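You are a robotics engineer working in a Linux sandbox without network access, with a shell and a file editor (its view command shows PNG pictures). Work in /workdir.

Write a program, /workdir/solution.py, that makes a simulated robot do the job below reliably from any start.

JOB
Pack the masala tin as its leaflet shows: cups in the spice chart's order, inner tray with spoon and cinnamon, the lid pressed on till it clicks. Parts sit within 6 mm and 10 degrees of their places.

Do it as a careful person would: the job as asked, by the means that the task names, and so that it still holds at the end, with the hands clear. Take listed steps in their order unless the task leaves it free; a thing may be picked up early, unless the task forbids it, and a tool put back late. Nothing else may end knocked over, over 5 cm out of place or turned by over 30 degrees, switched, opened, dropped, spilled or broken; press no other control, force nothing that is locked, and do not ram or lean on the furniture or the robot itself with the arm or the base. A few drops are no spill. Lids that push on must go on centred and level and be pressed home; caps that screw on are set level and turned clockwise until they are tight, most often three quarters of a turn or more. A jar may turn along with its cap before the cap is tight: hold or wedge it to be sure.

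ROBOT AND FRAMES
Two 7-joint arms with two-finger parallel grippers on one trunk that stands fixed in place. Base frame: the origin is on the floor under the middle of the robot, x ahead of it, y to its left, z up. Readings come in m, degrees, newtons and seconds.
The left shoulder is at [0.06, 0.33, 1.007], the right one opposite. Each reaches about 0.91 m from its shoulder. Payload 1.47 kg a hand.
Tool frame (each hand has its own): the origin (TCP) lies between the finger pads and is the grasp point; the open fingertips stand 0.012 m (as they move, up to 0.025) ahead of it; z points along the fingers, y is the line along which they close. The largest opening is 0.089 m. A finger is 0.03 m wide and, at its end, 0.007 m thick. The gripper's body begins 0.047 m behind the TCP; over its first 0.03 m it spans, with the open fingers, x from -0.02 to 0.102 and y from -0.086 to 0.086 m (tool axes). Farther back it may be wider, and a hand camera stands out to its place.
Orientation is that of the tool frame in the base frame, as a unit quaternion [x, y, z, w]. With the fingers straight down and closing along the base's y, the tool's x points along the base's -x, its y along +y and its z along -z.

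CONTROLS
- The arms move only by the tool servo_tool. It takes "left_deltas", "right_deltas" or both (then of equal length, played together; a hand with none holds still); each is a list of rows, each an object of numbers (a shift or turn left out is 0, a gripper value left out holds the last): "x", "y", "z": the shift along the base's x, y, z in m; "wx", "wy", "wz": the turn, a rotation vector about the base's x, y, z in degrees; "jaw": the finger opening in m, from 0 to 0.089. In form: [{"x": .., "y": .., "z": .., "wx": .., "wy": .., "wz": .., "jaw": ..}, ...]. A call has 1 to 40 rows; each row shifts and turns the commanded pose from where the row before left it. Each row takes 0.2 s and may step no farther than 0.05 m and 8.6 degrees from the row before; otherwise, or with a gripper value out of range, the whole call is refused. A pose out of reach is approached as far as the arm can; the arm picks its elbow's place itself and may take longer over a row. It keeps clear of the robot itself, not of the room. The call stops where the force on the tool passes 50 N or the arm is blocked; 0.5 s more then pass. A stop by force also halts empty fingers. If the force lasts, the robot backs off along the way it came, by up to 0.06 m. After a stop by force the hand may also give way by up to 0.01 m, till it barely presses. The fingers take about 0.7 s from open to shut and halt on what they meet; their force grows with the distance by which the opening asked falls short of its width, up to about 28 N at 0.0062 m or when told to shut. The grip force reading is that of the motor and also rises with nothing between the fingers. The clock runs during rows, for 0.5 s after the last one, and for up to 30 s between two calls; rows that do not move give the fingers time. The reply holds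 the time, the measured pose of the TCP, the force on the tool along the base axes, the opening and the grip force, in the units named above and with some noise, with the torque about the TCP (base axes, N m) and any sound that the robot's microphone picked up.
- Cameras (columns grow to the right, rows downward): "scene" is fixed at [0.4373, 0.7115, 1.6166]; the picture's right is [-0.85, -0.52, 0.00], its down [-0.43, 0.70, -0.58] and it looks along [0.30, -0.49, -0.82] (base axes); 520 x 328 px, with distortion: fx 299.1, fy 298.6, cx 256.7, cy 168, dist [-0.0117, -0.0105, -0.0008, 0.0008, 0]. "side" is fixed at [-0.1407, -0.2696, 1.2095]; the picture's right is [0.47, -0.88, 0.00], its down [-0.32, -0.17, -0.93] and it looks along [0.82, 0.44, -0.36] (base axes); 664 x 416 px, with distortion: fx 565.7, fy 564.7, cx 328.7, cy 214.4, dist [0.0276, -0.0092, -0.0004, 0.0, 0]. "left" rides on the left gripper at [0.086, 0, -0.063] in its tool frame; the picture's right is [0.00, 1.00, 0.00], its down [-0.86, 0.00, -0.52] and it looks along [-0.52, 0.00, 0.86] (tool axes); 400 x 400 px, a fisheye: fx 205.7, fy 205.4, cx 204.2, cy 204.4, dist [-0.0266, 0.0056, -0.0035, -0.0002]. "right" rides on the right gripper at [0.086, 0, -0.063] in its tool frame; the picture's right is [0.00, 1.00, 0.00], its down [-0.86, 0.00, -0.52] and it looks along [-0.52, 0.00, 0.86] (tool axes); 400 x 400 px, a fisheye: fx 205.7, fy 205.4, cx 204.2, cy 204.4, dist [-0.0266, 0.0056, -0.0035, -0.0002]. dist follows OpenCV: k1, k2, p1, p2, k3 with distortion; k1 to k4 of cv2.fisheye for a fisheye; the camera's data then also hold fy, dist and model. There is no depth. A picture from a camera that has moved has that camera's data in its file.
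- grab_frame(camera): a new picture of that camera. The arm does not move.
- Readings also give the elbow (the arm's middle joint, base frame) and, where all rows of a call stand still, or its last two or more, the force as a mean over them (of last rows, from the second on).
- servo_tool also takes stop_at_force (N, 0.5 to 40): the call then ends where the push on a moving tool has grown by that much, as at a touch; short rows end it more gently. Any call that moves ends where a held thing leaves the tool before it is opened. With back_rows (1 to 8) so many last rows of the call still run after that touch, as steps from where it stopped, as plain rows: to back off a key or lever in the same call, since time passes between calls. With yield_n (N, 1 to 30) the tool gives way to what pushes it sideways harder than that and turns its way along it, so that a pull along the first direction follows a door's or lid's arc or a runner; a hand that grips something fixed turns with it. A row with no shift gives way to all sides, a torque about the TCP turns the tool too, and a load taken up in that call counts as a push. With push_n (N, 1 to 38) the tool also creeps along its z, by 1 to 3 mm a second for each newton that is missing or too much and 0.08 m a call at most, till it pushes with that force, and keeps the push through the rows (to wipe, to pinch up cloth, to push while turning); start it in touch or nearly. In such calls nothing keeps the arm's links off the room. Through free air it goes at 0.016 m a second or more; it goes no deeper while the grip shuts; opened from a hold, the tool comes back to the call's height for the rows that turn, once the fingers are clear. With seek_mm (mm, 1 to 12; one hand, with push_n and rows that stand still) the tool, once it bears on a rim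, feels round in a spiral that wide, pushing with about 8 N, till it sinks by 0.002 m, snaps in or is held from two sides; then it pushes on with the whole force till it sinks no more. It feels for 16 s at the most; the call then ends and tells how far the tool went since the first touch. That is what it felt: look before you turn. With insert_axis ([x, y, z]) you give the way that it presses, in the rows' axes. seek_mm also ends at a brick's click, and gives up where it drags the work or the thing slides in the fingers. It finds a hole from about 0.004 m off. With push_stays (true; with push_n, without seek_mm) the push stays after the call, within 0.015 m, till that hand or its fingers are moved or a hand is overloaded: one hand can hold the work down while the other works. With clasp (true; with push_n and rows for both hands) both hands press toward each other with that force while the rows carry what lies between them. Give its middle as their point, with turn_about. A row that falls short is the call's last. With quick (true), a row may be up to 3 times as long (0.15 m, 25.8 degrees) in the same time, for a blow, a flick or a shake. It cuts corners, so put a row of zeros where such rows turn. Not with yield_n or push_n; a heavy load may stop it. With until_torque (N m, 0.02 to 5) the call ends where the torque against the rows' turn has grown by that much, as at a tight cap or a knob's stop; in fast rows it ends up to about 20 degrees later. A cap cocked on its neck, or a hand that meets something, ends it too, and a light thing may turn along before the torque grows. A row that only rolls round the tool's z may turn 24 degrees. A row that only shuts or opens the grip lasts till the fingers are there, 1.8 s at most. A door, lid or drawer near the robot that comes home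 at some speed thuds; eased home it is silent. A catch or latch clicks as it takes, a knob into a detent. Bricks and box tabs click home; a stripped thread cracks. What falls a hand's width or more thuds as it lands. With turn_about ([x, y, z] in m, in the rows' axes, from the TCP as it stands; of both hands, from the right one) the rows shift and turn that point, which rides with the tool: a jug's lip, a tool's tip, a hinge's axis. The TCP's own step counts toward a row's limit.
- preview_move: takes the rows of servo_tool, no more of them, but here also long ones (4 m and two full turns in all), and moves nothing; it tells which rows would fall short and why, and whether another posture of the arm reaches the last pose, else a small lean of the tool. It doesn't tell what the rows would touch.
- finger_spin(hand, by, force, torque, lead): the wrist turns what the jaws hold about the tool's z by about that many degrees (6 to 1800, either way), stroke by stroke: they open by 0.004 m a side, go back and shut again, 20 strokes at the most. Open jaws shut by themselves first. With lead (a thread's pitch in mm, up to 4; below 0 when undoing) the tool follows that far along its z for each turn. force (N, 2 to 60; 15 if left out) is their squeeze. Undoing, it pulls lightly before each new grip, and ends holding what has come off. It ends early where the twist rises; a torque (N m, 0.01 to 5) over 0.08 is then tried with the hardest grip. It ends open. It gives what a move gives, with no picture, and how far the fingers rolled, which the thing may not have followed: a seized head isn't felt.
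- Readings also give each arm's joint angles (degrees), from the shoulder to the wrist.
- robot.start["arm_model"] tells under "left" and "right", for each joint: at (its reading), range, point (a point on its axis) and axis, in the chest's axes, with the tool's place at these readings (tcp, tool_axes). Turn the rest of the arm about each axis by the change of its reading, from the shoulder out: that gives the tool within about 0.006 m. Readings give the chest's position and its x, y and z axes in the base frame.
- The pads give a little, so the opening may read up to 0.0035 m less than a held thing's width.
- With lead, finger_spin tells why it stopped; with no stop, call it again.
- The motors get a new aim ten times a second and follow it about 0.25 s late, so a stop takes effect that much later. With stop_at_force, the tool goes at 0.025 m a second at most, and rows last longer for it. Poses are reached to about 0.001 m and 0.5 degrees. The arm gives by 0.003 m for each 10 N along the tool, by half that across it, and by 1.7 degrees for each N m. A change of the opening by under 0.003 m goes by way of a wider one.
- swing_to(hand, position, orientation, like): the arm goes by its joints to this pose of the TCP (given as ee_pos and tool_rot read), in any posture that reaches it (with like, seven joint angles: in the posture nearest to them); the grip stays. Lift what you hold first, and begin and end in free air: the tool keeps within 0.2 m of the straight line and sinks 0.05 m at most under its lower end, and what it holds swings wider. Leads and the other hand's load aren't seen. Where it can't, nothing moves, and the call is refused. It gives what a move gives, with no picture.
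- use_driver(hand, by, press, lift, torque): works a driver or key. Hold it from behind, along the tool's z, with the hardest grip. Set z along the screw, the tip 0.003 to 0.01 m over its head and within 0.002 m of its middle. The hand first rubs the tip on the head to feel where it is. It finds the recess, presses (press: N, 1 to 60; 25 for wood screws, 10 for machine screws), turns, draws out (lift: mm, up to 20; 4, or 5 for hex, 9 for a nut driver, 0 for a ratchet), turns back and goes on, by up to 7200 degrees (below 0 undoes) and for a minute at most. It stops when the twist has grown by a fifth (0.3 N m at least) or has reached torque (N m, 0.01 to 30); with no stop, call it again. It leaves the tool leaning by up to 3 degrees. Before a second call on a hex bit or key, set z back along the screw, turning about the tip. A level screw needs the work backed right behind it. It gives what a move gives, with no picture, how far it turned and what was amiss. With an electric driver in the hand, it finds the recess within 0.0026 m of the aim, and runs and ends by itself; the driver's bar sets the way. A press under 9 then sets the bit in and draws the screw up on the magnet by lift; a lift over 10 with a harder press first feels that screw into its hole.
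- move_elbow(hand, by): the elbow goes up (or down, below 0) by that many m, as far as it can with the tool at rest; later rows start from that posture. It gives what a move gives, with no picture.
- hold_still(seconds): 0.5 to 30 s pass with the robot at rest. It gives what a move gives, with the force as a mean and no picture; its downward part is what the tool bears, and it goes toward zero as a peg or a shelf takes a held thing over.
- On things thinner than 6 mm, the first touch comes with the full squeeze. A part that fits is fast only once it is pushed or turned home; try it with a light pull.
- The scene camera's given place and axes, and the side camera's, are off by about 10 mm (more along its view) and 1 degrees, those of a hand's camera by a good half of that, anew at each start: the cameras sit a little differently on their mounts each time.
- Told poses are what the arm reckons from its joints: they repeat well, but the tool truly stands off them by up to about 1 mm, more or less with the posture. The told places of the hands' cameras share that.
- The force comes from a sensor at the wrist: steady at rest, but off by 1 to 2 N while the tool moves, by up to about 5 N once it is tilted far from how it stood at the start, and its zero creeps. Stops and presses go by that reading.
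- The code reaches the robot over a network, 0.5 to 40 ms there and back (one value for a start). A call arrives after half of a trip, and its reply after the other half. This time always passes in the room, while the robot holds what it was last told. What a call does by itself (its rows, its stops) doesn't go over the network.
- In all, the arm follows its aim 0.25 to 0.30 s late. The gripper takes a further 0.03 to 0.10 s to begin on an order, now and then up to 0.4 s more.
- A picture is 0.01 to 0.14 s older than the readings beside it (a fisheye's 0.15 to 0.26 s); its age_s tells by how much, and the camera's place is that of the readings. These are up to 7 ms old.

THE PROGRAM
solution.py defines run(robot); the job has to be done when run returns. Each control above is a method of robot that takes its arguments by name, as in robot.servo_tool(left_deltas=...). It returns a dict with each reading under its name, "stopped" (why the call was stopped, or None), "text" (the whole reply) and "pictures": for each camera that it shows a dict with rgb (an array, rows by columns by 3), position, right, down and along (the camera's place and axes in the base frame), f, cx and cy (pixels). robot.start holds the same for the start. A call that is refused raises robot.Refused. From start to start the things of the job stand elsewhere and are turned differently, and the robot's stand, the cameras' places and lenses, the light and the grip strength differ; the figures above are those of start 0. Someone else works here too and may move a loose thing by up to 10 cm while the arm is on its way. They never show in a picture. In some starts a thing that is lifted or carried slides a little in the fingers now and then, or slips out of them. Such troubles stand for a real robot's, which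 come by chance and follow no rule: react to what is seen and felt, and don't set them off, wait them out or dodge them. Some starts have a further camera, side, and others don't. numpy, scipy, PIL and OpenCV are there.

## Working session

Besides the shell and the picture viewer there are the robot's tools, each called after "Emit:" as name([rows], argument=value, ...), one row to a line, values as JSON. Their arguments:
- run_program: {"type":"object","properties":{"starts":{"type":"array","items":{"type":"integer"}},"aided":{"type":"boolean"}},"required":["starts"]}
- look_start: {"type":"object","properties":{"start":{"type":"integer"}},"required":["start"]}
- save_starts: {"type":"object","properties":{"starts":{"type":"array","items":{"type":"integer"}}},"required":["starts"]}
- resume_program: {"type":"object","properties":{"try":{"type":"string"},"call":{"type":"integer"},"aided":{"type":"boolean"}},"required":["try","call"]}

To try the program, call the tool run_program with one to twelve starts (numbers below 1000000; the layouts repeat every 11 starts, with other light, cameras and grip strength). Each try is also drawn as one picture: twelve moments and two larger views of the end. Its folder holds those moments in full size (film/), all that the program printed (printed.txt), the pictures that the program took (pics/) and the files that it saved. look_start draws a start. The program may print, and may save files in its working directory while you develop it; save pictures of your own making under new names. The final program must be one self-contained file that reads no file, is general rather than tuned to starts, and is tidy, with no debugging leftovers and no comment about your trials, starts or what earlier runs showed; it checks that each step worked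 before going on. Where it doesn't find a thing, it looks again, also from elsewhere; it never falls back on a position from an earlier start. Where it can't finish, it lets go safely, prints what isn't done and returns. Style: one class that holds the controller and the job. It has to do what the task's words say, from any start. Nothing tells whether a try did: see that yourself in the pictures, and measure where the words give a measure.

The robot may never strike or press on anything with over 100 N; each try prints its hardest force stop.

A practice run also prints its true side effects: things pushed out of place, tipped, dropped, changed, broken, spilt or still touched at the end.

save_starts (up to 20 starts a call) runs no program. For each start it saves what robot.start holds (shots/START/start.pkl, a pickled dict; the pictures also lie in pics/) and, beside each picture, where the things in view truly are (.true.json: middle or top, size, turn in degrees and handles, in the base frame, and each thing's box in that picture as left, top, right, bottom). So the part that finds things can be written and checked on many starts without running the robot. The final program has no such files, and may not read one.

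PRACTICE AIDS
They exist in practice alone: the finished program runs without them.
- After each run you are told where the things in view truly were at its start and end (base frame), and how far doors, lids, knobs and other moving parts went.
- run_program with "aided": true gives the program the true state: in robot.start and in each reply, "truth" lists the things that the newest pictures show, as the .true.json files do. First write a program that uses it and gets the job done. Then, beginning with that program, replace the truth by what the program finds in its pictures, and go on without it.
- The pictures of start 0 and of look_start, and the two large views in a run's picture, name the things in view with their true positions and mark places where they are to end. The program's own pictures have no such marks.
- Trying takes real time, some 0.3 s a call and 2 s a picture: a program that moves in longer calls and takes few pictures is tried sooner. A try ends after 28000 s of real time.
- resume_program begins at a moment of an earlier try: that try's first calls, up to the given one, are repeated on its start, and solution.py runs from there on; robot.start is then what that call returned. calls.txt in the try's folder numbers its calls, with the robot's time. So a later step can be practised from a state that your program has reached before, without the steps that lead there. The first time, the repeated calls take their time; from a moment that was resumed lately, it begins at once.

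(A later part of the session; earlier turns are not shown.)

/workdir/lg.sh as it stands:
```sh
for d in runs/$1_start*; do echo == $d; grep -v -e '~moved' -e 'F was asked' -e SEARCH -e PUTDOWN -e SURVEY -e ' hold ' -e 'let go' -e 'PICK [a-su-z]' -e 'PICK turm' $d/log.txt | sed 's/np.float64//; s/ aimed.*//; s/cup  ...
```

```bash
cd /workdir && cp good_051.py solution.py; sh lg.sh 054 | head -150
```

```text
== runs/054_start0
33 DROP chilli d 80 a 234 -> [ -4. -57.] 0.77 tilt 86 axis 46.0
78 topp #31 z 0.77 tilt 86 err [-104.8  237.7] 29 p0 s0.40
82 topp #33 z 0.77 tilt 86 err [-1.2 -0.6] -4 p4 s0.66
92 topp #37 z 0.77 tilt 86 err [-115.2 -249.2] -18 p1 s0.40
94 topp #38 z 0.77 tilt 86 err [-0.1  3. ] 8 p4 s0.40
96 topp #39 z 0.77 tilt 86 err [-122.7 -238. ] 89 p-1 s0.40
99 topp #40 z 0.77 tilt 86 err [-132.2  438.8] 61 p3 s0.43
101 topp #41 z 0.77 tilt 86 err [-102.6  231.8] -69 p2 s0.42
114 topp #47 z 0.77 tilt 86 err [-115.8 -240.5] 69 p-3 s0.41
116 topp #48 z 0.77 tilt 86 err [-115.  -228.7] 86 p-2 s0.39
125 sunk #52 z 0.77 tilt 86 err [-2.6  2.7] -8 p1 s0.43
125 SLIDE SUNK [ 0. 25.]
138 sunk #56 z 0.771 tilt 86 err [-0.6  3.7] -4 p6 s0.58
148 PICK toppled cup right yaw 59 tilt 22 room 20  [0.62, 0.0]
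151 topp #58 z 0.767 tilt 86 err [ 0.7 -0.4] -3 p4 s0.67
151 topp #58 z 0.767 tilt 86 err [ 0.5 -0.4] -3 p3 s0.67
187 CHECK chilli #65  s0.97 [ 0.4 -2.2] yaw 0
196 DROP mustard d 66 a 180 -> [-51. -30.] 0.771 tilt 86 axis -45.0
245 topp #89 z 0.771 tilt 86 err [-6.7 48.6] 84 p2 s0.43
245 topp #89 z 0.771 tilt 86 err [-0.7 -0. ] -5 p-4 s0.49
247 topp #90 z 0.771 tilt 86 err [ 23.4 102. ] -49 p-1 s0.39
249 topp #91 z 0.771 tilt 86 err [ 32.5 107.6] -72 p-4 s0.44
256 topp #94 z 0.771 tilt 86 err [ -67.8 -270.9] 2 p1 s0.40
258 topp #95 z 0.771 tilt 86 err [ -71.7 -264.7] 4 p-2 s0.41
261 topp #96 z 0.771 tilt 86 err [-89.  417.1] -52 p3 s0.40
265 topp #98 z 0.771 tilt 86 err [-2.4 59. ] -85 p3 s0.42
265 topp #98 z 0.771 tilt 86 err [ 1.2 -3.8] 89 p4 s0.43
272 topp #101 z 0.771 tilt 86 err [ -69.  -291.4] -89 p2 s0.39
288 sunk #108 z 0.771 tilt 86 err [-1.1 -0.1] -3 p-4 s0.58
288 SLIDE SUNK [25.  0.]
301 sunk #112 z 0.771 tilt 86 err [-0.8  0.8] -1 p-6 s0.65
314 PICK toppled cup right yaw 59 tilt 22 room 19  [0.622, -0.0]
317 topp #114 z 0.766 tilt 86 err [ 1.4 -3.3] -3 p-4 s0.63
317 topp #114 z 0.766 tilt 86 err [ 1.5 -3.4] -3 p-4 s0.63
317 !! the toppled cup lies otherwise than planned for
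317 PICK toppled cup right yaw 59 tilt 22 room 23  [0.613, -0.0]
319 topp #115 z 0.766 tilt 86 err [ 0.6 -2.7] -4 p-4 s0.59
319 topp #115 z 0.766 tilt 86 err [ 1.3 -1.8] -3 p-1 s0.58
358 CHECK mustard #123  s0.98 [-1.1 -0.7] yaw 0
368 DROP turmeric d 63 a 328 -> [ 50. -28.] 0.762 tilt 0 axis -2.0
386 CHECK turmeric #129  s0.96 [-1.   0.5] yaw 0
395 DROP salt d 69 a 185 -> [-37. -40.] 0.77 tilt 86 axis 169.0
443 topp #153 z 0.77 tilt 86 err [55.5 93.2] -15 p-4 s0.47
443 topp #153 z 0.77 tilt 86 err [61.8 88.1] 38 p-3 s0.46
443 topp #153 z 0.77 tilt 86 err [-18.1  69.5] 58 p4 s0.45
445 topp #154 z 0.77 tilt 86 err [110.5  69.7] 63 p2 s0.43
447 topp #155 z 0.77 tilt 86 err [57.3 80.5] 72 p3 s0.41
454 topp #158 z 0.77 tilt 86 err [-1.8 -1.7] 9 p2 s0.45
459 topp #160 z 0.77 tilt 86 err [-103.8  423.3] -72 p2 s0.42
463 topp #162 z 0.77 tilt 86 err [56.8 91.4] 37 p-2 s0.40
463 topp #162 z 0.77 tilt 86 err [91.6 73.2] -23 p1 s0.41
463 topp #162 z 0.77 tilt 86 err [65.2 83.5] 37 p0 s0.44
463 topp #162 z 0.77 tilt 86 err [-0.3  4.4] 8 p2 s0.63
465 topp #163 z 0.77 tilt 86 err [57.6 81.5] 71 p1 s0.48
485 sunk #172 z 0.77 tilt 86 err [1.3 0.8] 11 p8 s0.59
485 SLIDE SUNK [25.  0.]
498 sunk #176 z 0.77 tilt 86 err [-1.5  0.8] 8 p-4 s0.41
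508 PICK toppled cup right yaw 59 tilt 22 room 20  [0.62, -0.001]
512 topp #178 z 0.766 tilt 86 err [-0.4 -0.9] 8 p3 s0.58
512 topp #178 z 0.766 tilt 86 err [-0.4 -0.7] 8 p3 s0.58
548 CHECK salt #185  s0.71 [-1.2 -0.1] yaw 0
548 Stopped: practice over. Not in place: coriander, clove, cardamom, tray, cinnamon, spoon, lid.
550 END cpu 273
== runs/054_start5
38 DROP chilli d 77 a 233 -> [-33. -45.] 0.771 tilt 86 axis 50.0
86 topp #33 z 0.771 tilt 86 err [ 0.  -3.5] 2 p4 s0.69
90 topp #35 z 0.771 tilt 86 err [-123.7  111.1] -1 p4 s0.44
90 topp #35 z 0.771 tilt 86 err [10.9 -9.6] 1 p3 s0.48
97 topp #38 z 0.771 tilt 86 err [-121.7 -244.6] 87 p-1 s0.43
97 topp #38 z 0.771 tilt 86 err [ 3.7 -0.4] 6 p2 s0.47
99 topp #39 z 0.771 tilt 86 err [-125.  -234.8] 78 p-0 s0.42
106 topp #42 z 0.771 tilt 86 err [-123.6  131.5] 50 p-4 s0.46
108 topp #43 z 0.771 tilt 86 err [ 1.4 -2. ] -1 p1 s0.49
117 topp #47 z 0.771 tilt 86 err [-120. -237.] -11 p1 s0.42
129 sunk #52 z 0.771 tilt 86 err [-2.1  1.1] -2 p1 s0.41
143 PICK toppled cup left yaw 0 tilt 22 room 38  [0.601, 0.039]
145 topp #54 z 0.767 tilt 86 err [-1.9  1.8] -3 p0 s0.55
145 topp #54 z 0.767 tilt 86 err [-0.1 -1. ] 2 p4 s0.59
170 !! the fingers missed the chilli
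193 CHECK chilli #63  s0.98 [ 0.7 -1.7] yaw 0
202 DROP mustard d 78 a 238 -> [-21. -47.] 0.771 tilt 86 axis 46.0
251 topp #87 z 0.771 tilt 86 err [-19.   71.5] 26 p4 s0.42
251 topp #87 z 0.771 tilt 86 err [ 1.5 -3.4] 2 p4 s0.67
253 topp #88 z 0.771 tilt 86 err [-133.7 -225.7] 0 p2 s0.40
253 topp #88 z 0.771 tilt 86 err [-11.3 114. ] 53 p-4 s0.46
262 topp #92 z 0.771 tilt 86 err [2.3 0.2] -2 p4 s0.41
271 topp #96 z 0.771 tilt 86 err [-38.1  51.2] 16 p2 s0.46
275 topp #98 z 0.771 tilt 86 err [-32.3  24.8] 77 p-1 s0.40
282 topp #101 z 0.771 tilt 86 err [-124.2 -234.1] -89 p4 s0.43
293 sunk #106 z 0.771 tilt 86 err [-1.2 -1.1] 2 p1 s0.48
293 SLIDE SUNK [21.7 12.5]
306 sunk #110 z 0.771 tilt 86 err [0.8 0.6] 3 p7 s0.63
316 PICK toppled cup right yaw 62 tilt 22 room 23  [0.6, 0.039]
319 topp #112 z 0.767 tilt 86 err [-2.7 -1.3] 1 p-0 s0.48
319 topp #112 z 0.767 tilt 86 err [-2.7 -1.4] 1 p-1 s0.49
358 CHECK mustard #119  s0.98 [-4.7  2.4] yaw 0
358 SLIDE mustard [ 4.7 -2.4]
364 CHECK mustard #120  s0.99 [-1.5  1.1] yaw 0
373 DROP turmeric d 69 a 262 -> [ -7. -53.] 0.771 tilt 86 axis 269.0
423 topp #144 z 0.771 tilt 86 err [-31.   72.7] -17 p4 s0.49
423 topp #144 z 0.771 tilt 86 err [ 28.7 112.5] 22 p-3 s0.39
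423 topp #144 z 0.771 tilt 86 err [-3.4 -3.8] -15 p1 s0.53
425 topp #145 z 0.771 tilt 86 err [-144.5 -220.6] -32 p2 s0.44
425 topp #145 z 0.771 tilt 86 err [ 11.1 139.3] -62 p-0 s0.41
436 topp #149 z 0.771 tilt 86 err [-146.6 -237.4] 54 p-0 s0.41
436 topp #149 z 0.771 tilt 86 err [-1.6  0.3] -1 p-1 s0.45
438 topp #150 z 0.771 tilt 86 err [-145.4 -220.8] 36 p-1 s0.40
445 topp #153 z 0.771 tilt 86 err [-30.1  80.8] -9 p4 s0.40
456 topp #158 z 0.771 tilt 86 err [-137.2 -229.7] 50 p-0 s0.41
467 sunk #163 z 0.771 tilt 86 err [-0.3  0.9] -5 p7 s0.58
477 PICK toppled cup left yaw 0 tilt 22 room 37  [0.601, 0.04]
479 topp #165 z 0.766 tilt 86 err [-2.6 -2.7] -6 p-3 s0.46
479 topp #165 z 0.766 tilt 86 err [-1.6 -3.4] -3 p-3 s0.49
512 CHECK turmeric #172  s0.98 [-1.8  0.8] yaw 0
521 DROP salt d 68 a 198 -> [-46. -27.] 0.771 tilt 86 axis 17.0
571 topp #196 z 0.771 tilt 86 err [ 0.5 -2.6] 2 p4 s0.61
571 topp #196 z 0.771 tilt 86 err [103.6  54.1] -65 p-4 s0.41
573 topp #197 z 0.771 tilt 86 err [121.7  51.5] 39 p1 s0.43
592 topp #205 z 0.771 tilt 86 err [69.7 71.9] 8 p-2 s0.45
592 topp #205 z 0.771 tilt 86 err [-0.2 -5.2] -1 p4 s0.65
592 topp #205 z 0.771 tilt 86 err [97.5 66.6] -38 p4 s0.39
592 topp #205 z 0.771 tilt 86 err [70.7 70.9] 8 p-0 s0.43
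594 topp #206 z 0.771 tilt 86 err [56.9 62.5] -14 p-2 s0.40
614 sunk #215 z 0.771 tilt 86 err [ 1.  -0.9] -0 p8 s0.62
614 SLIDE SUNK [24.6 -4.3]
627 sunk #219 z 0.771 tilt 86 err [ 1.1 -1.3] -0 p8 s0.58
627 SLIDE SUNK [24.6 -4.3]
640 sunk #223 z 0.771 tilt 86 err [ 2.2 -0.8] -1 p9 s0.60
640 SLIDE SUNK [23.5 -8.6]
653 sunk #227 z 0.771 tilt 86 err [-2.1 -1.8] -2 p0 s0.50
665 PICK toppled cup right yaw 62 tilt 22 room 23  [0.6, 0.04]
668 topp #229 z 0.766 tilt 86 err [-3.5  0.2] -2 p1 s0.39
668 topp #229 z 0.766 tilt 86 err [ 5.8 -7.7] -1 p-2 s0.44
703 CHECK salt #236  s0.62 [-2.2 -0.4] yaw 0
703 Stopped: practice over. Not in place: coriander, clove, cardamom, tray, cinnamon, spoon, lid.
704 END cpu 347
== runs/054_start8
34 DROP chilli d 81 a 250 -> [-17. -37.] 0.771 tilt 86 axis 62.0
80 topp #32 z 0.771 tilt 86 err [-93.5 430.9] 65 p-4 s0.40
80 topp #32 z 0.771 tilt 86 err [-75.9 209.1] 86 p-3 s0.48
82 topp #33 z 0.771 tilt 86 err [ 0.9 -3.7] 15 p0 s0.68
93 topp #38 z 0.771 tilt 86 err [-37.7   7.1] -63 p1 s0.41
96 topp #39 z 0.771 tilt 86 err [-125.5 -198.2] 82 p4 s0.45
99 topp #40 z 0.771 tilt 86 err [-87.9 428.1] 79 p4 s0.40
101 topp #41 z 0.771 tilt 86 err [-77.2 208.9] 83 p-4 s0.48
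115 topp #47 z 0.771 tilt 86 err [1.9 3. ] 10 p4 s0.52
118 topp #48 z 0.771 tilt 86 err [-120.1 -195.1] 80 p3 s0.42
128 sunk #52 z 0.771 tilt 86 err [1.4 0.3] 11 p4 s0.52
138 PICK toppled cup left yaw 0 tilt 22 room 25  [0.581, 0.0]
```

```bash
cd /workdir && cat core.py job.py > solution.py && cp solution.py cand_055.py && python3 -c "import solution" && awk 'length>120' solution.py; python3 -m pyflakes solution.py 2>/dev/null; grep -n "see_sunk" solution.py; wc -l solution.py; cat meas.py
```

```text
1363 solution.py
import sys,numpy as np
# per line: start, then mm: tin salt turmeric mustard chilli cardamom clove coriander tray(+yaw) spoon(+yaw) cinnamon(+yaw) lid
for l in sys.stdin:
    v=list(map(float,l.split())); k=int(v[0]); p=np.array(v[1:17]).reshape(8,2); tin=p[0]
    e=[np.hypot(*(p[1]-tin))]+[np.hypot(*(q-tin-57.5*np.array([np.cos(np.radians(a)),np.sin(np.radians(a))]))) for q,a in zip(p[2:],(0,60,120,180,-120,-60))]
    f=np.array(v[17:26]).reshape(3,3); g=[np.hypot(*(q[:2]-tin-[0,o])) for q,o in zip(f,(0,42,-42))]
    print(k,'cups max %.1f'%max(e),'tray/spoon/cinnamon',np.round(g,1),'yaw max %.0f'%np.abs(f[:,2]+90).max(),'lid %.1f'%np.hypot(*(np.array(v[26:28])-tin)))
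```

Emit:
run_program(starts=[113,114,115,116,117,118,119,120,121,122,123,124])

```text
start 113: the program ran to its end; ended at 560 s after 264 calls; force stops 0; side effects: none; picture: runs/055_start113/film.png
truly, at the start (base frame, m): masala tin middle [0.747, 0.14, 0.771], turned -101.0 degrees; salt cup middle [0.585, -0.143, 0.758], turned -104.0 degrees; turmeric cup middle [0.595, 0.422, 0.758], turned -109.0 degrees; mustard seed cup middle [0.579, 0.222, 0.758], turned -99.0 degrees; chilli powder cup middle [0.614, -0.034, 0.758], turned -91.0 degrees; cardamom cup middle [0.576, 0.519, 0.758], turned -90.0 degrees; clove cup middle [0.614, -0.267, 0.758], turned -58.0 degrees; coriander seed cup middle [0.813, 0.497, 0.758], turned -103.0 degrees; inner tray middle [0.768, 0.353, 0.749], turned -93.0 degrees; spice spoon middle [0.747, -0.223, 0.745], turned -82.0 degrees; cinnamon stick middle [0.723, -0.324, 0.746], turned -84.0 degrees; masala tin lid middle [0.785, -0.088, 0.759], turned -90.0 degrees
truly, at the end (base frame, m): masala tin middle [0.748, 0.139, 0.771], turned -101.0 degrees; salt cup middle [0.747, 0.138, 0.762], turned -84.0 degrees; turmeric cup middle [0.807, 0.14, 0.762], turned -117.0 degrees; mustard seed cup middle [0.773, 0.19, 0.762], turned -28.0 degrees; chilli powder cup middle [0.718, 0.188, 0.762], turned -119.0 degrees; cardamom cup middle [0.689, 0.139, 0.762], turned -108.0 degrees; clove cup middle [0.718, 0.09, 0.762], turned 60.0 degrees; coriander seed cup middle [0.776, 0.091, 0.762], turned -166.0 degrees; inner tray middle [0.747, 0.141, 0.789], turned -90.0 degrees; spice spoon middle [0.747, 0.182, 0.788], turned -90.0 degrees; cinnamon stick middle [0.746, 0.096, 0.789], turned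 -90.0 degrees; masala tin lid middle [0.748, 0.139, 0.81], turned -63.0 degrees; masala leaflet middle [0.991, 0.35, 0.873], turned -88.0 degrees
Taking it up anew: the spoon slipped out of the fingers.
The tin is packed and its lid has clicked.

start 114: the program ran to its end; ended at 529 s after 244 calls; force stops 0; side effects: none; picture: runs/055_start114/film.png
truly, at the start (base frame, m): masala tin middle [0.688, 0.145, 0.771], turned -77.0 degrees; salt cup middle [0.594, -0.14, 0.758], turned -69.0 degrees; turmeric cup middle [0.577, 0.39, 0.758], turned -91.0 degrees; mustard seed cup middle [0.562, 0.307, 0.758], turned -90.0 degrees; chilli powder cup middle [0.574, -0.035, 0.758], turned -77.0 degrees; cardamom cup middle [0.558, 0.501, 0.758], turned -112.0 degrees; clove cup middle [0.6, -0.269, 0.758], turned -68.0 degrees; coriander seed cup middle [0.655, 0.562, 0.758], turned -111.0 degrees; inner tray middle [0.755, 0.377, 0.749], turned -91.0 degrees; spice spoon middle [0.73, -0.23, 0.745], turned -92.0 degrees; cinnamon stick middle [0.757, -0.316, 0.746], turned -101.0 degrees; masala tin lid middle [0.761, -0.091, 0.759], turned -88.0 degrees
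truly, at the end (base frame, m): masala tin middle [0.689, 0.144, 0.771], turned -77.0 degrees; salt cup middle [0.689, 0.144, 0.762], turned -48.0 degrees; turmeric cup middle [0.746, 0.145, 0.762], turned -100.0 degrees; mustard seed cup middle [0.717, 0.194, 0.762], turned -47.0 degrees; chilli powder cup middle [0.66, 0.195, 0.762], turned -101.0 degrees; cardamom cup middle [0.631, 0.145, 0.762], turned -133.0 degrees; clove cup middle [0.66, 0.095, 0.762], turned 53.0 degrees; coriander seed cup middle [0.718, 0.094, 0.762], turned 166.0 degrees; inner tray middle [0.689, 0.146, 0.789], turned -89.0 degrees; spice spoon middle [0.689, 0.187, 0.788], turned -90.0 degrees; cinnamon stick middle [0.689, 0.105, 0.789], turned -89.0 degrees; masala tin lid middle [0.689, 0.144, 0.81], turned -73.0 degrees
The tin is packed and its lid has clicked.

start 115: the program ran to its end; ended at 541 s after 251 calls; force stops 0; side effects: none; picture: runs/055_start115/film.png
truly, at the start (base frame, m): masala tin middle [0.728, 0.147, 0.771], turned -81.0 degrees; salt cup middle [0.563, -0.144, 0.758], turned -102.0 degrees; turmeric cup middle [0.597, 0.422, 0.758], turned -90.0 degrees; mustard seed cup middle [0.567, 0.228, 0.758], turned -88.0 degrees; chilli powder cup middle [0.593, -0.065, 0.758], turned -89.0 degrees; cardamom cup middle [0.59, 0.556, 0.758], turned -65.0 degrees; clove cup middle [0.577, -0.232, 0.758], turned -89.0 degrees; coriander seed cup middle [0.766, 0.574, 0.758], turned -75.0 degrees; inner tray middle [0.772, 0.376, 0.749], turned -80.0 degrees; spice spoon middle [0.741, -0.219, 0.745], turned -93.0 degrees; cinnamon stick middle [0.688, -0.329, 0.746], turned -86.0 degrees; masala tin lid middle [0.747, -0.075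, 0.759], turned -83.0 degrees
truly, at the end (base frame, m): masala tin middle [0.729, 0.146, 0.771], turned -81.0 degrees; salt cup middle [0.729, 0.145, 0.762], turned -77.0 degrees; turmeric cup middle [0.786, 0.147, 0.762], turned -103.0 degrees; mustard seed cup middle [0.755, 0.196, 0.762], turned -10.0 degrees; chilli powder cup middle [0.7, 0.197, 0.762], turned -113.0 degrees; cardamom cup middle [0.671, 0.147, 0.762], turned -88.0 degrees; clove cup middle [0.7, 0.095, 0.762], turned 24.0 degrees; coriander seed cup middle [0.757, 0.096, 0.762], turned -157.0 degrees; inner tray middle [0.73, 0.146, 0.789], turned -90.0 degrees; spice spoon middle [0.73, 0.187, 0.788], turned -90.0 degrees; cinnamon stick middle [0.729, 0.103, 0.789], turned -90.0 degrees; masala tin lid middle [0.729, 0.146, 0.81], turned -69.0 degrees
Taking it up anew: the fingers missed the spoon.
The tin is packed and its lid has clicked.

start 116: the program ran to its end; ended at 560 s after 260 calls; force stops 0; side effects: none; picture: runs/055_start116/film.png
truly, at the start (base frame, m): masala tin middle [0.69, 0.134, 0.771], turned -73.0 degrees; salt cup middle [0.594, -0.125, 0.758], turned -105.0 degrees; turmeric cup middle [0.633, 0.415, 0.758], turned -100.0 degrees; mustard seed cup middle [0.555, 0.303, 0.758], turned -79.0 degrees; chilli powder cup middle [0.573, -0.04, 0.758], turned -81.0 degrees; cardamom cup middle [0.586, 0.555, 0.758], turned -64.0 degrees; clove cup middle [0.581, -0.249, 0.758], turned -61.0 degrees; coriander seed cup middle [0.691, 0.578, 0.758], turned -65.0 degrees; inner tray middle [0.774, 0.376, 0.749], turned -95.0 degrees; spice spoon middle [0.727, -0.233, 0.745], turned -102.0 degrees; cinnamon stick middle [0.703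, -0.325, 0.746], turned -89.0 degrees; masala tin lid middle [0.775, -0.09, 0.759], turned -90.0 degrees
truly, at the end (base frame, m): masala tin middle [0.691, 0.133, 0.771], turned -73.0 degrees; salt cup middle [0.691, 0.132, 0.762], turned -83.0 degrees; turmeric cup middle [0.748, 0.133, 0.762], turned -107.0 degrees; mustard seed cup middle [0.72, 0.183, 0.762], turned -11.0 degrees; chilli powder cup middle [0.662, 0.184, 0.762], turned -96.0 degrees; cardamom cup middle [0.632, 0.134, 0.762], turned -87.0 degrees; clove cup middle [0.662, 0.083, 0.762], turned 55.0 degrees; coriander seed cup middle [0.72, 0.082, 0.762], turned -146.0 degrees; inner tray middle [0.693, 0.133, 0.789], turned -90.0 degrees; spice spoon middle [0.693, 0.175, 0.788], turned -90.0 degrees; cinnamon stick middle [0.691, 0.091, 0.789], turned -90.0 degrees; masala tin lid middle [0.691, 0.133, 0.81], turned -75.0 degrees
Taking it up anew: the chilli slipped out of the fingers.
Taking it up anew: the lid slipped out of the fingers.
The tin is packed and its lid has clicked.

start 117: the program ran to its end; ended at 517 s after 236 calls; force stops 0; side effects: none; picture: runs/055_start117/film.png
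truly, at the start (base frame, m): masala tin middle [0.748, 0.141, 0.771], turned -82.0 degrees; salt cup middle [0.548, -0.15, 0.758], turned -83.0 degrees; turmeric cup middle [0.563, 0.407, 0.758], turned -107.0 degrees; mustard seed cup middle [0.592, 0.297, 0.758], turned -64.0 degrees; chilli powder cup middle [0.571, 0.069, 0.758], turned -86.0 degrees; cardamom cup middle [0.569, 0.513, 0.758], turned -104.0 degrees; clove cup middle [0.637, -0.138, 0.758], turned -73.0 degrees; coriander seed cup middle [0.707, 0.58, 0.758], turned -124.0 degrees; inner tray middle [0.782, 0.35, 0.749], turned -88.0 degrees; spice spoon middle [0.639, -0.234, 0.745], turned -96.0 degrees; cinnamon stick middle [0.771, -0.228, 0.746], turned -100.0 degrees; masala tin lid middle [0.795, -0.093, 0.759], turned -88.0 degrees
truly, at the end (base frame, m): masala tin middle [0.749, 0.141, 0.771], turned -82.0 degrees; salt cup middle [0.748, 0.139, 0.762], turned -49.0 degrees; turmeric cup middle [0.806, 0.14, 0.762], turned -112.0 degrees; mustard seed cup middle [0.777, 0.191, 0.762], turned -7.0 degrees; chilli powder cup middle [0.719, 0.191, 0.762], turned -119.0 degrees; cardamom cup middle [0.691, 0.14, 0.762], turned -124.0 degrees; clove cup middle [0.719, 0.09, 0.762], turned 23.0 degrees; coriander seed cup middle [0.777, 0.089, 0.762], turned 158.0 degrees; inner tray middle [0.749, 0.139, 0.789], turned -89.0 degrees; spice spoon middle [0.751, 0.18, 0.788], turned -89.0 degrees; cinnamon stick middle [0.748, 0.097, 0.789], turned -89.0 degrees; masala tin lid middle [0.749, 0.141, 0.81], turned -60.0 degrees
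The tin is packed and its lid has clicked.

start 118: the program ran to its end; ended at 545 s after 253 calls; force stops 0; side effects: none; picture: runs/055_start118/film.png
truly, at the start (base frame, m): masala tin middle [0.697, 0.125, 0.771], turned -96.0 degrees; salt cup middle [0.551, -0.108, 0.758], turned -96.0 degrees; turmeric cup middle [0.558, 0.412, 0.758], turned -105.0 degrees; mustard seed cup middle [0.598, 0.275, 0.758], turned -60.0 degrees; chilli powder cup middle [0.596, -0.022, 0.758], turned -87.0 degrees; cardamom cup middle [0.585, 0.52, 0.758], turned -89.0 degrees; clove cup middle [0.561, -0.188, 0.758], turned -80.0 degrees; coriander seed cup middle [0.705, 0.552, 0.758], turned -66.0 degrees; inner tray middle [0.78, 0.333, 0.749], turned -91.0 degrees; spice spoon middle [0.831, -0.236, 0.745], turned -54.0 degrees; cinnamon stick middle [0.689, -0.297, 0.746], turned -123.0 degrees; masala tin lid middle [0.74, -0.088, 0.759], turned -93.0 degrees
truly, at the end (base frame, m): masala tin middle [0.698, 0.124, 0.771], turned -95.0 degrees; salt cup middle [0.698, 0.124, 0.762], turned -73.0 degrees; turmeric cup middle [0.755, 0.126, 0.762], turned -109.0 degrees; mustard seed cup middle [0.727, 0.175, 0.762], turned -10.0 degrees; chilli powder cup middle [0.669, 0.175, 0.762], turned -113.0 degrees; cardamom cup middle [0.64, 0.124, 0.762], turned -108.0 degrees; clove cup middle [0.668, 0.074, 0.762], turned 24.0 degrees; coriander seed cup middle [0.726, 0.073, 0.762], turned -143.0 degrees; inner tray middle [0.698, 0.126, 0.789], turned -88.0 degrees; spice spoon middle [0.696, 0.167, 0.788], turned -88.0 degrees; masala tin lid middle [0.698, 0.124, 0.81], turned -79.0 degrees
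Taking it up anew: the mustard slipped out of the fingers.
The tin is packed and its lid has clicked.

start 119: the program ran to its end; ended at 505 s after 235 calls; force stops 0; side effects: none; picture: runs/055_start119/film.png
truly, at the start (base frame, m): masala tin middle [0.732, 0.152, 0.771], turned -80.0 degrees; salt cup middle [0.592, -0.129, 0.758], turned -96.0 degrees; turmeric cup middle [0.588, 0.424, 0.758], turned -111.0 degrees; mustard seed cup middle [0.578, 0.282, 0.758], turned -96.0 degrees; chilli powder cup middle [0.573, -0.011, 0.758], turned -74.0 degrees; cardamom cup middle [0.579, 0.548, 0.758], turned -123.0 degrees; clove cup middle [0.621, -0.241, 0.758], turned -94.0 degrees; coriander seed cup middle [0.685, 0.52, 0.758], turned -72.0 degrees; inner tray middle [0.733, 0.359, 0.749], turned -90.0 degrees; spice spoon middle [0.752, -0.228, 0.745], turned -79.0 degrees; cinnamon stick middle [0.721, -0.296, 0.746], turned -85.0 degrees; masala tin lid middle [0.783, -0.085, 0.759], turned -96.0 degrees
truly, at the end (base frame, m): masala tin middle [0.733, 0.152, 0.771], turned -80.0 degrees; salt cup middle [0.732, 0.15, 0.762], turned -71.0 degrees; turmeric cup middle [0.79, 0.151, 0.762], turned -120.0 degrees; mustard seed cup middle [0.76, 0.202, 0.762], turned -29.0 degrees; chilli powder cup middle [0.704, 0.202, 0.762], turned -100.0 degrees; cardamom cup middle [0.674, 0.152, 0.762], turned -143.0 degrees; clove cup middle [0.703, 0.101, 0.762], turned 21.0 degrees; coriander seed cup middle [0.761, 0.101, 0.762], turned -148.0 degrees; inner tray middle [0.732, 0.153, 0.789], turned -90.0 degrees; spice spoon middle [0.732, 0.195, 0.788], turned -90.0 degrees; cinnamon stick middle [0.731, 0.111, 0.789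], turned -89.0 degrees; masala tin lid middle [0.733, 0.152, 0.81], turned -80.0 degrees
The tin is packed and its lid has clicked.

start 120: the program ran to its end; ended at 534 s after 254 calls; force stops 0; side effects: none; picture: runs/055_start120/film.png
truly, at the start (base frame, m): masala tin middle [0.735, 0.16, 0.771], turned -104.0 degrees; salt cup middle [0.558, -0.11, 0.758], turned -99.0 degrees; turmeric cup middle [0.591, 0.4, 0.758], turned -102.0 degrees; mustard seed cup middle [0.57, 0.3, 0.758], turned -84.0 degrees; chilli powder cup middle [0.566, 0.063, 0.758], turned -93.0 degrees; cardamom cup middle [0.573, 0.515, 0.758], turned -94.0 degrees; clove cup middle [0.548, -0.218, 0.758], turned -87.0 degrees; coriander seed cup middle [0.779, 0.538, 0.758], turned -92.0 degrees; inner tray middle [0.754, 0.387, 0.749], turned -81.0 degrees; spice spoon middle [0.725, -0.226, 0.745], turned -60.0 degrees; cinnamon stick middle [0.576, -0.307, 0.746], turned -90.0 degrees; masala tin lid middle [0.77, -0.076, 0.759], turned -88.0 degrees
truly, at the end (base frame, m): masala tin middle [0.737, 0.159, 0.771], turned -103.0 degrees; salt cup middle [0.737, 0.16, 0.762], turned -74.0 degrees; turmeric cup middle [0.796, 0.16, 0.762], turned -105.0 degrees; mustard seed cup middle [0.765, 0.209, 0.762], turned -18.0 degrees; chilli powder cup middle [0.708, 0.21, 0.762], turned -126.0 degrees; cardamom cup middle [0.679, 0.159, 0.762], turned -109.0 degrees; clove cup middle [0.708, 0.11, 0.762], turned 26.0 degrees; coriander seed cup middle [0.766, 0.109, 0.762], turned -168.0 degrees; inner tray middle [0.736, 0.16, 0.789], turned -89.0 degrees; spice spoon middle [0.736, 0.202, 0.788], turned -90.0 degrees; cinnamon stick middle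 [0.736, 0.118, 0.789], turned -89.0 degrees; masala tin lid middle [0.737, 0.159, 0.81], turned -72.0 degrees
Taking it up anew: the fingers missed the cardamom.
The tin is packed and its lid has clicked.

start 121: the program ran to its end; ended at 513 s after 239 calls; force stops 0; side effects: none; picture: runs/055_start121/film.png
truly, at the start (base frame, m): masala tin middle [0.706, 0.155, 0.771], turned -97.0 degrees; salt cup middle [0.578, -0.148, 0.758], turned -80.0 degrees; turmeric cup middle [0.582, 0.409, 0.758], turned -75.0 degrees; mustard seed cup middle [0.595, 0.323, 0.758], turned -72.0 degrees; chilli powder cup middle [0.613, -0.006, 0.758], turned -87.0 degrees; cardamom cup middle [0.558, 0.54, 0.758], turned -63.0 degrees; clove cup middle [0.573, -0.233, 0.758], turned -73.0 degrees; coriander seed cup middle [0.735, 0.549, 0.758], turned -84.0 degrees; inner tray middle [0.758, 0.388, 0.749], turned -97.0 degrees; spice spoon middle [0.73, -0.221, 0.745], turned -116.0 degrees; cinnamon stick middle [0.598, -0.315, 0.746], turned -114.0 degrees; masala tin lid middle [0.772, -0.073, 0.759], turned -91.0 degrees
truly, at the end (base frame, m): masala tin middle [0.706, 0.155, 0.771], turned -97.0 degrees; salt cup middle [0.706, 0.155, 0.762], turned -51.0 degrees; turmeric cup middle [0.764, 0.155, 0.762], turned -81.0 degrees; mustard seed cup middle [0.734, 0.204, 0.762], turned -13.0 degrees; chilli powder cup middle [0.677, 0.205, 0.762], turned -115.0 degrees; cardamom cup middle [0.648, 0.155, 0.762], turned -85.0 degrees; clove cup middle [0.676, 0.103, 0.762], turned 37.0 degrees; coriander seed cup middle [0.734, 0.103, 0.762], turned -165.0 degrees; inner tray middle [0.707, 0.153, 0.789], turned -89.0 degrees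; spice spoon middle [0.707, 0.194, 0.788], turned -89.0 degrees; cinnamon stick middle [0.705, 0.11, 0.789], turned -89.0 degrees; masala tin lid middle [0.706, 0.155, 0.81], turned -76.0 degrees
The tin is packed and its lid has clicked.

start 122: the program ran to its end; ended at 512 s after 238 calls; force stops 0; side effects: none; picture: runs/055_start122/film.png
truly, at the start (base frame, m): masala tin middle [0.702, 0.151, 0.771], turned -83.0 degrees; salt cup middle [0.583, -0.11, 0.758], turned -105.0 degrees; turmeric cup middle [0.611, 0.403, 0.758], turned -102.0 degrees; mustard seed cup middle [0.561, 0.317, 0.758], turned -100.0 degrees; chilli powder cup middle [0.601, -0.008, 0.758], turned -105.0 degrees; cardamom cup middle [0.602, 0.515, 0.758], turned -78.0 degrees; clove cup middle [0.564, -0.241, 0.758], turned -98.0 degrees; coriander seed cup middle [0.758, 0.531, 0.758], turned -107.0 degrees; inner tray middle [0.789, 0.376, 0.749], turned -79.0 degrees; spice spoon middle [0.73, -0.234, 0.745], turned -103.0 degrees; cinnamon stick middle [0.75, -0.306, 0.746], turned -105.0 degrees; masala tin lid middle [0.777, -0.083, 0.759], turned -94.0 degrees
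truly, at the end (base frame, m): masala tin middle [0.703, 0.151, 0.771], turned -83.0 degrees; salt cup middle [0.703, 0.151, 0.762], turned -85.0 degrees; turmeric cup middle [0.761, 0.153, 0.762], turned -107.0 degrees; mustard seed cup middle [0.731, 0.202, 0.762], turned -41.0 degrees; chilli powder cup middle [0.676, 0.202, 0.762], turned -133.0 degrees; cardamom cup middle [0.644, 0.151, 0.762], turned -100.0 degrees; clove cup middle [0.674, 0.101, 0.762], turned 14.0 degrees; coriander seed cup middle [0.732, 0.102, 0.762], turned 178.0 degrees; inner tray middle [0.703, 0.153, 0.789], turned -90.0 degrees; spice spoon middle [0.703, 0.194, 0.788], turned -90.0 degrees; cinnamon stick middle [0.702, 0.111, 0.789], turned -89.0 degrees; masala tin lid middle [0.703, 0.151, 0.81], turned -80.0 degrees
The tin is packed and its lid has clicked.

start 123: the program ran to its end; ended at 548 s after 255 calls; force stops 0; side effects: none; picture: runs/055_start123/film.png
truly, at the start (base frame, m): masala tin middle [0.754, 0.169, 0.771], turned -89.0 degrees; salt cup middle [0.65, -0.109, 0.758], turned -111.0 degrees; turmeric cup middle [0.581, 0.429, 0.758], turned -73.0 degrees; mustard seed cup middle [0.55, 0.339, 0.758], turned -79.0 degrees; chilli powder cup middle [0.598, 0.061, 0.758], turned -59.0 degrees; cardamom cup middle [0.602, 0.552, 0.758], turned -114.0 degrees; clove cup middle [0.565, -0.202, 0.758], turned -98.0 degrees; coriander seed cup middle [0.692, 0.519, 0.758], turned -80.0 degrees; inner tray middle [0.742, 0.363, 0.749], turned -90.0 degrees; spice spoon middle [0.655, -0.221, 0.745], turned -119.0 degrees; cinnamon stick middle [0.63, -0.303, 0.746], turned -83.0 degrees; masala tin lid middle [0.802, -0.074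, 0.759], turned -86.0 degrees
truly, at the end (base frame, m): masala tin middle [0.755, 0.168, 0.771], turned -89.0 degrees; salt cup middle [0.755, 0.17, 0.762], turned -81.0 degrees; turmeric cup middle [0.812, 0.169, 0.762], turned -82.0 degrees; mustard seed cup middle [0.782, 0.219, 0.762], turned -20.0 degrees; chilli powder cup middle [0.726, 0.219, 0.762], turned -95.0 degrees; cardamom cup middle [0.697, 0.17, 0.762], turned -139.0 degrees; clove cup middle [0.725, 0.119, 0.762], turned 10.0 degrees; coriander seed cup middle [0.783, 0.117, 0.762], turned -158.0 degrees; inner tray middle [0.755, 0.17, 0.789], turned -90.0 degrees; spice spoon middle [0.755, 0.213, 0.788], turned -90.0 degrees; cinnamon stick middle [0.755, 0.128, 0.789], turned -90.0 degrees; masala tin lid middle [0.755, 0.168, 0.81], turned -57.0 degrees
The tin is packed and its lid has clicked.

start 124: the program ran to its end; ended at 578 s after 273 calls; force stops 0; side effects: none; picture: runs/055_start124/film.png
truly, at the start (base frame, m): masala tin middle [0.747, 0.14, 0.771], turned -101.0 degrees; salt cup middle [0.585, -0.143, 0.758], turned -104.0 degrees; turmeric cup middle [0.595, 0.422, 0.758], turned -109.0 degrees; mustard seed cup middle [0.579, 0.222, 0.758], turned -99.0 degrees; chilli powder cup middle [0.614, -0.034, 0.758], turned -91.0 degrees; cardamom cup middle [0.576, 0.519, 0.758], turned -90.0 degrees; clove cup middle [0.614, -0.267, 0.758], turned -58.0 degrees; coriander seed cup middle [0.813, 0.497, 0.758], turned -103.0 degrees; inner tray middle [0.768, 0.353, 0.749], turned -93.0 degrees; spice spoon middle [0.747, -0.223, 0.745], turned -82.0 degrees; cinnamon stick middle [0.723, -0.324, 0.746], turned -84.0 degrees; masala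 tin lid middle [0.785, -0.088, 0.759], turned -90.0 degrees
truly, at the end (base frame, m): masala tin middle [0.747, 0.14, 0.771], turned -101.0 degrees; salt cup middle [0.746, 0.139, 0.762], turned -80.0 degrees; turmeric cup middle [0.805, 0.142, 0.762], turned -109.0 degrees; mustard seed cup middle [0.776, 0.19, 0.762], turned -30.0 degrees; chilli powder cup middle [0.717, 0.191, 0.762], turned -119.0 degrees; cardamom cup middle [0.688, 0.141, 0.762], turned -108.0 degrees; clove cup middle [0.717, 0.091, 0.762], turned 61.0 degrees; coriander seed cup middle [0.775, 0.09, 0.762], turned -171.0 degrees; inner tray middle [0.747, 0.14, 0.789], turned -91.0 degrees; spice spoon middle [0.749, 0.183, 0.788], turned -91.0 degrees; cinnamon stick middle [0.746, 0.098, 0.789], turned -91.0 degrees; masala tin lid middle [0.747, 0.14, 0.81], turned -63.0 degrees
Taking it up anew: the turmeric slipped out of the fingers.
The tin is packed and its lid has clicked.
```

```bash
cd /workdir && python3 meas.py <<'E'
113 748 139 747 138 807 140 773 190 718 188 689 139 718 90 776 91 747 141 -90 747 182 -90 746 96 -90 748 139
114 689 144 689 144 746 145 717 194 660 195 631 145 660 95 718 94 689 146 -89 689 187 -90 689 105 -89 689 144
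115 729 146 729 145 786 147 755 196 700 197 671 147 700 95 757 96 730 146 -90 730 187 -90 729 103 -90 729 146
116 691 133 691 132 748 133 720 183 662 184 632 134 662 83 720 82 693 133 -90 693 175 -90 691 91 -90 691 133
117 749 141 748 139 806 140 777 191 719 191 691 140 719 90 777 89 749 139 -89 751 180 -89 748 97 -89 749 141
118 698 124 698 124 755 126 727 175 669 175 640 124 668 74 726 73 698 126 -88 696 167 -88 nan nan -90 698 124
119 733 152 732 150 790 151 760 202 704 202 674 152 703 101 761 101 732 153 -90 732 195 -90 731 111 -89 733 152
120 737 159 737 160 796 160 765 209 708 210 679 159 708 110 766 109 736 160 -89 736 202 -90 736 118 -89 737 159
121 706 155 706 155 764 155 734 204 677 205 648 155 676 103 734 103 707 153 -89 707 194 -89 705 110 -89 706 155
122 703 151 703 151 761 153 731 202 676 202 644 151 674 101 732 102 703 153 -90 703 194 -90 702 111 -89 703 151
123 755 168 755 170 812 169 782 219 726 219 697 170 725 119 783 117 755 170 -90 755 213 -90 755 128 -90 755 168
124 747 140 746 139 805 142 776 190 717 191 688 141 717 91 775 90 747 140 -91 749 183 -91 746 98 -91 747 140
E
ls runs/055_start118/pics | grep png | tail -8; cat runs/055_start11[3-9]/printed.txt runs/055_start12[0-4]/printed.txt | sort | uniq -c
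python3 - <<'E'
import glob,cv2,numpy as np
f=sorted(glob.glob('runs/055_start118/pics/*.png'))[-6:]
im=[cv2.resize(cv2.imread(x),(520,520),interpolation=cv2.INTER_CUBIC) for x in f]
cv2.imwrite('v/a.png',np.vstack([np.hstack(im[:3]),np.hstack(im[3:])]))
E
```

```text
113 cups max 3.9 tray/spoon/cinnamon [2.2 1.4 2.2] yaw max 0 lid 0.0
114 cups max 1.2 tray/spoon/cinnamon [2. 1. 3.] yaw max 1 lid 0.0
115 cups max 2.8 tray/spoon/cinnamon [1.  1.4 1. ] yaw max 0 lid 0.0
116 cups max 1.8 tray/spoon/cinnamon [2. 2. 0.] yaw max 0 lid 0.0
117 cups max 2.3 tray/spoon/cinnamon [2.  3.6 2.2] yaw max 1 lid 0.0
118 cups max 2.1 tray/spoon/cinnamon [2.  2.2 nan] yaw max 2 lid 0.0
119 cups max 2.2 tray/spoon/cinnamon [1.4 1.4 2.2] yaw max 1 lid 0.0
120 cups max 1.8 tray/spoon/cinnamon [1.4 1.4 1.4] yaw max 1 lid 0.0
121 cups max 2.5 tray/spoon/cinnamon [2.2 3.2 3.2] yaw max 1 lid 0.0
122 cups max 2.1 tray/spoon/cinnamon [2.  1.  2.2] yaw max 1 lid 0.0
123 cups max 2.1 tray/spoon/cinnamon [2. 3. 2.] yaw max 0 lid 0.0
124 cups max 2.1 tray/spoon/cinnamon [0.  2.2 1. ] yaw max 1 lid 0.0
240_left.png
247_left.png
250_right.png
263_left.png
270_left.png
276_left.png
279_left.png
286_left.png
      1 Taking it up anew: the chilli slipped out of the fingers.
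      1 Taking it up anew: the fingers missed the cardamom.
      1 Taking it up anew: the fingers missed the spoon.
      1 Taking it up anew: the lid slipped out of the fingers.
      1 Taking it up anew: the mustard slipped out of the fingers.
      1 Taking it up anew: the spoon slipped out of the fingers.
      1 Taking it up anew: the turmeric slipped out of the fingers.
     12 The tin is packed and its lid has clicked.
```

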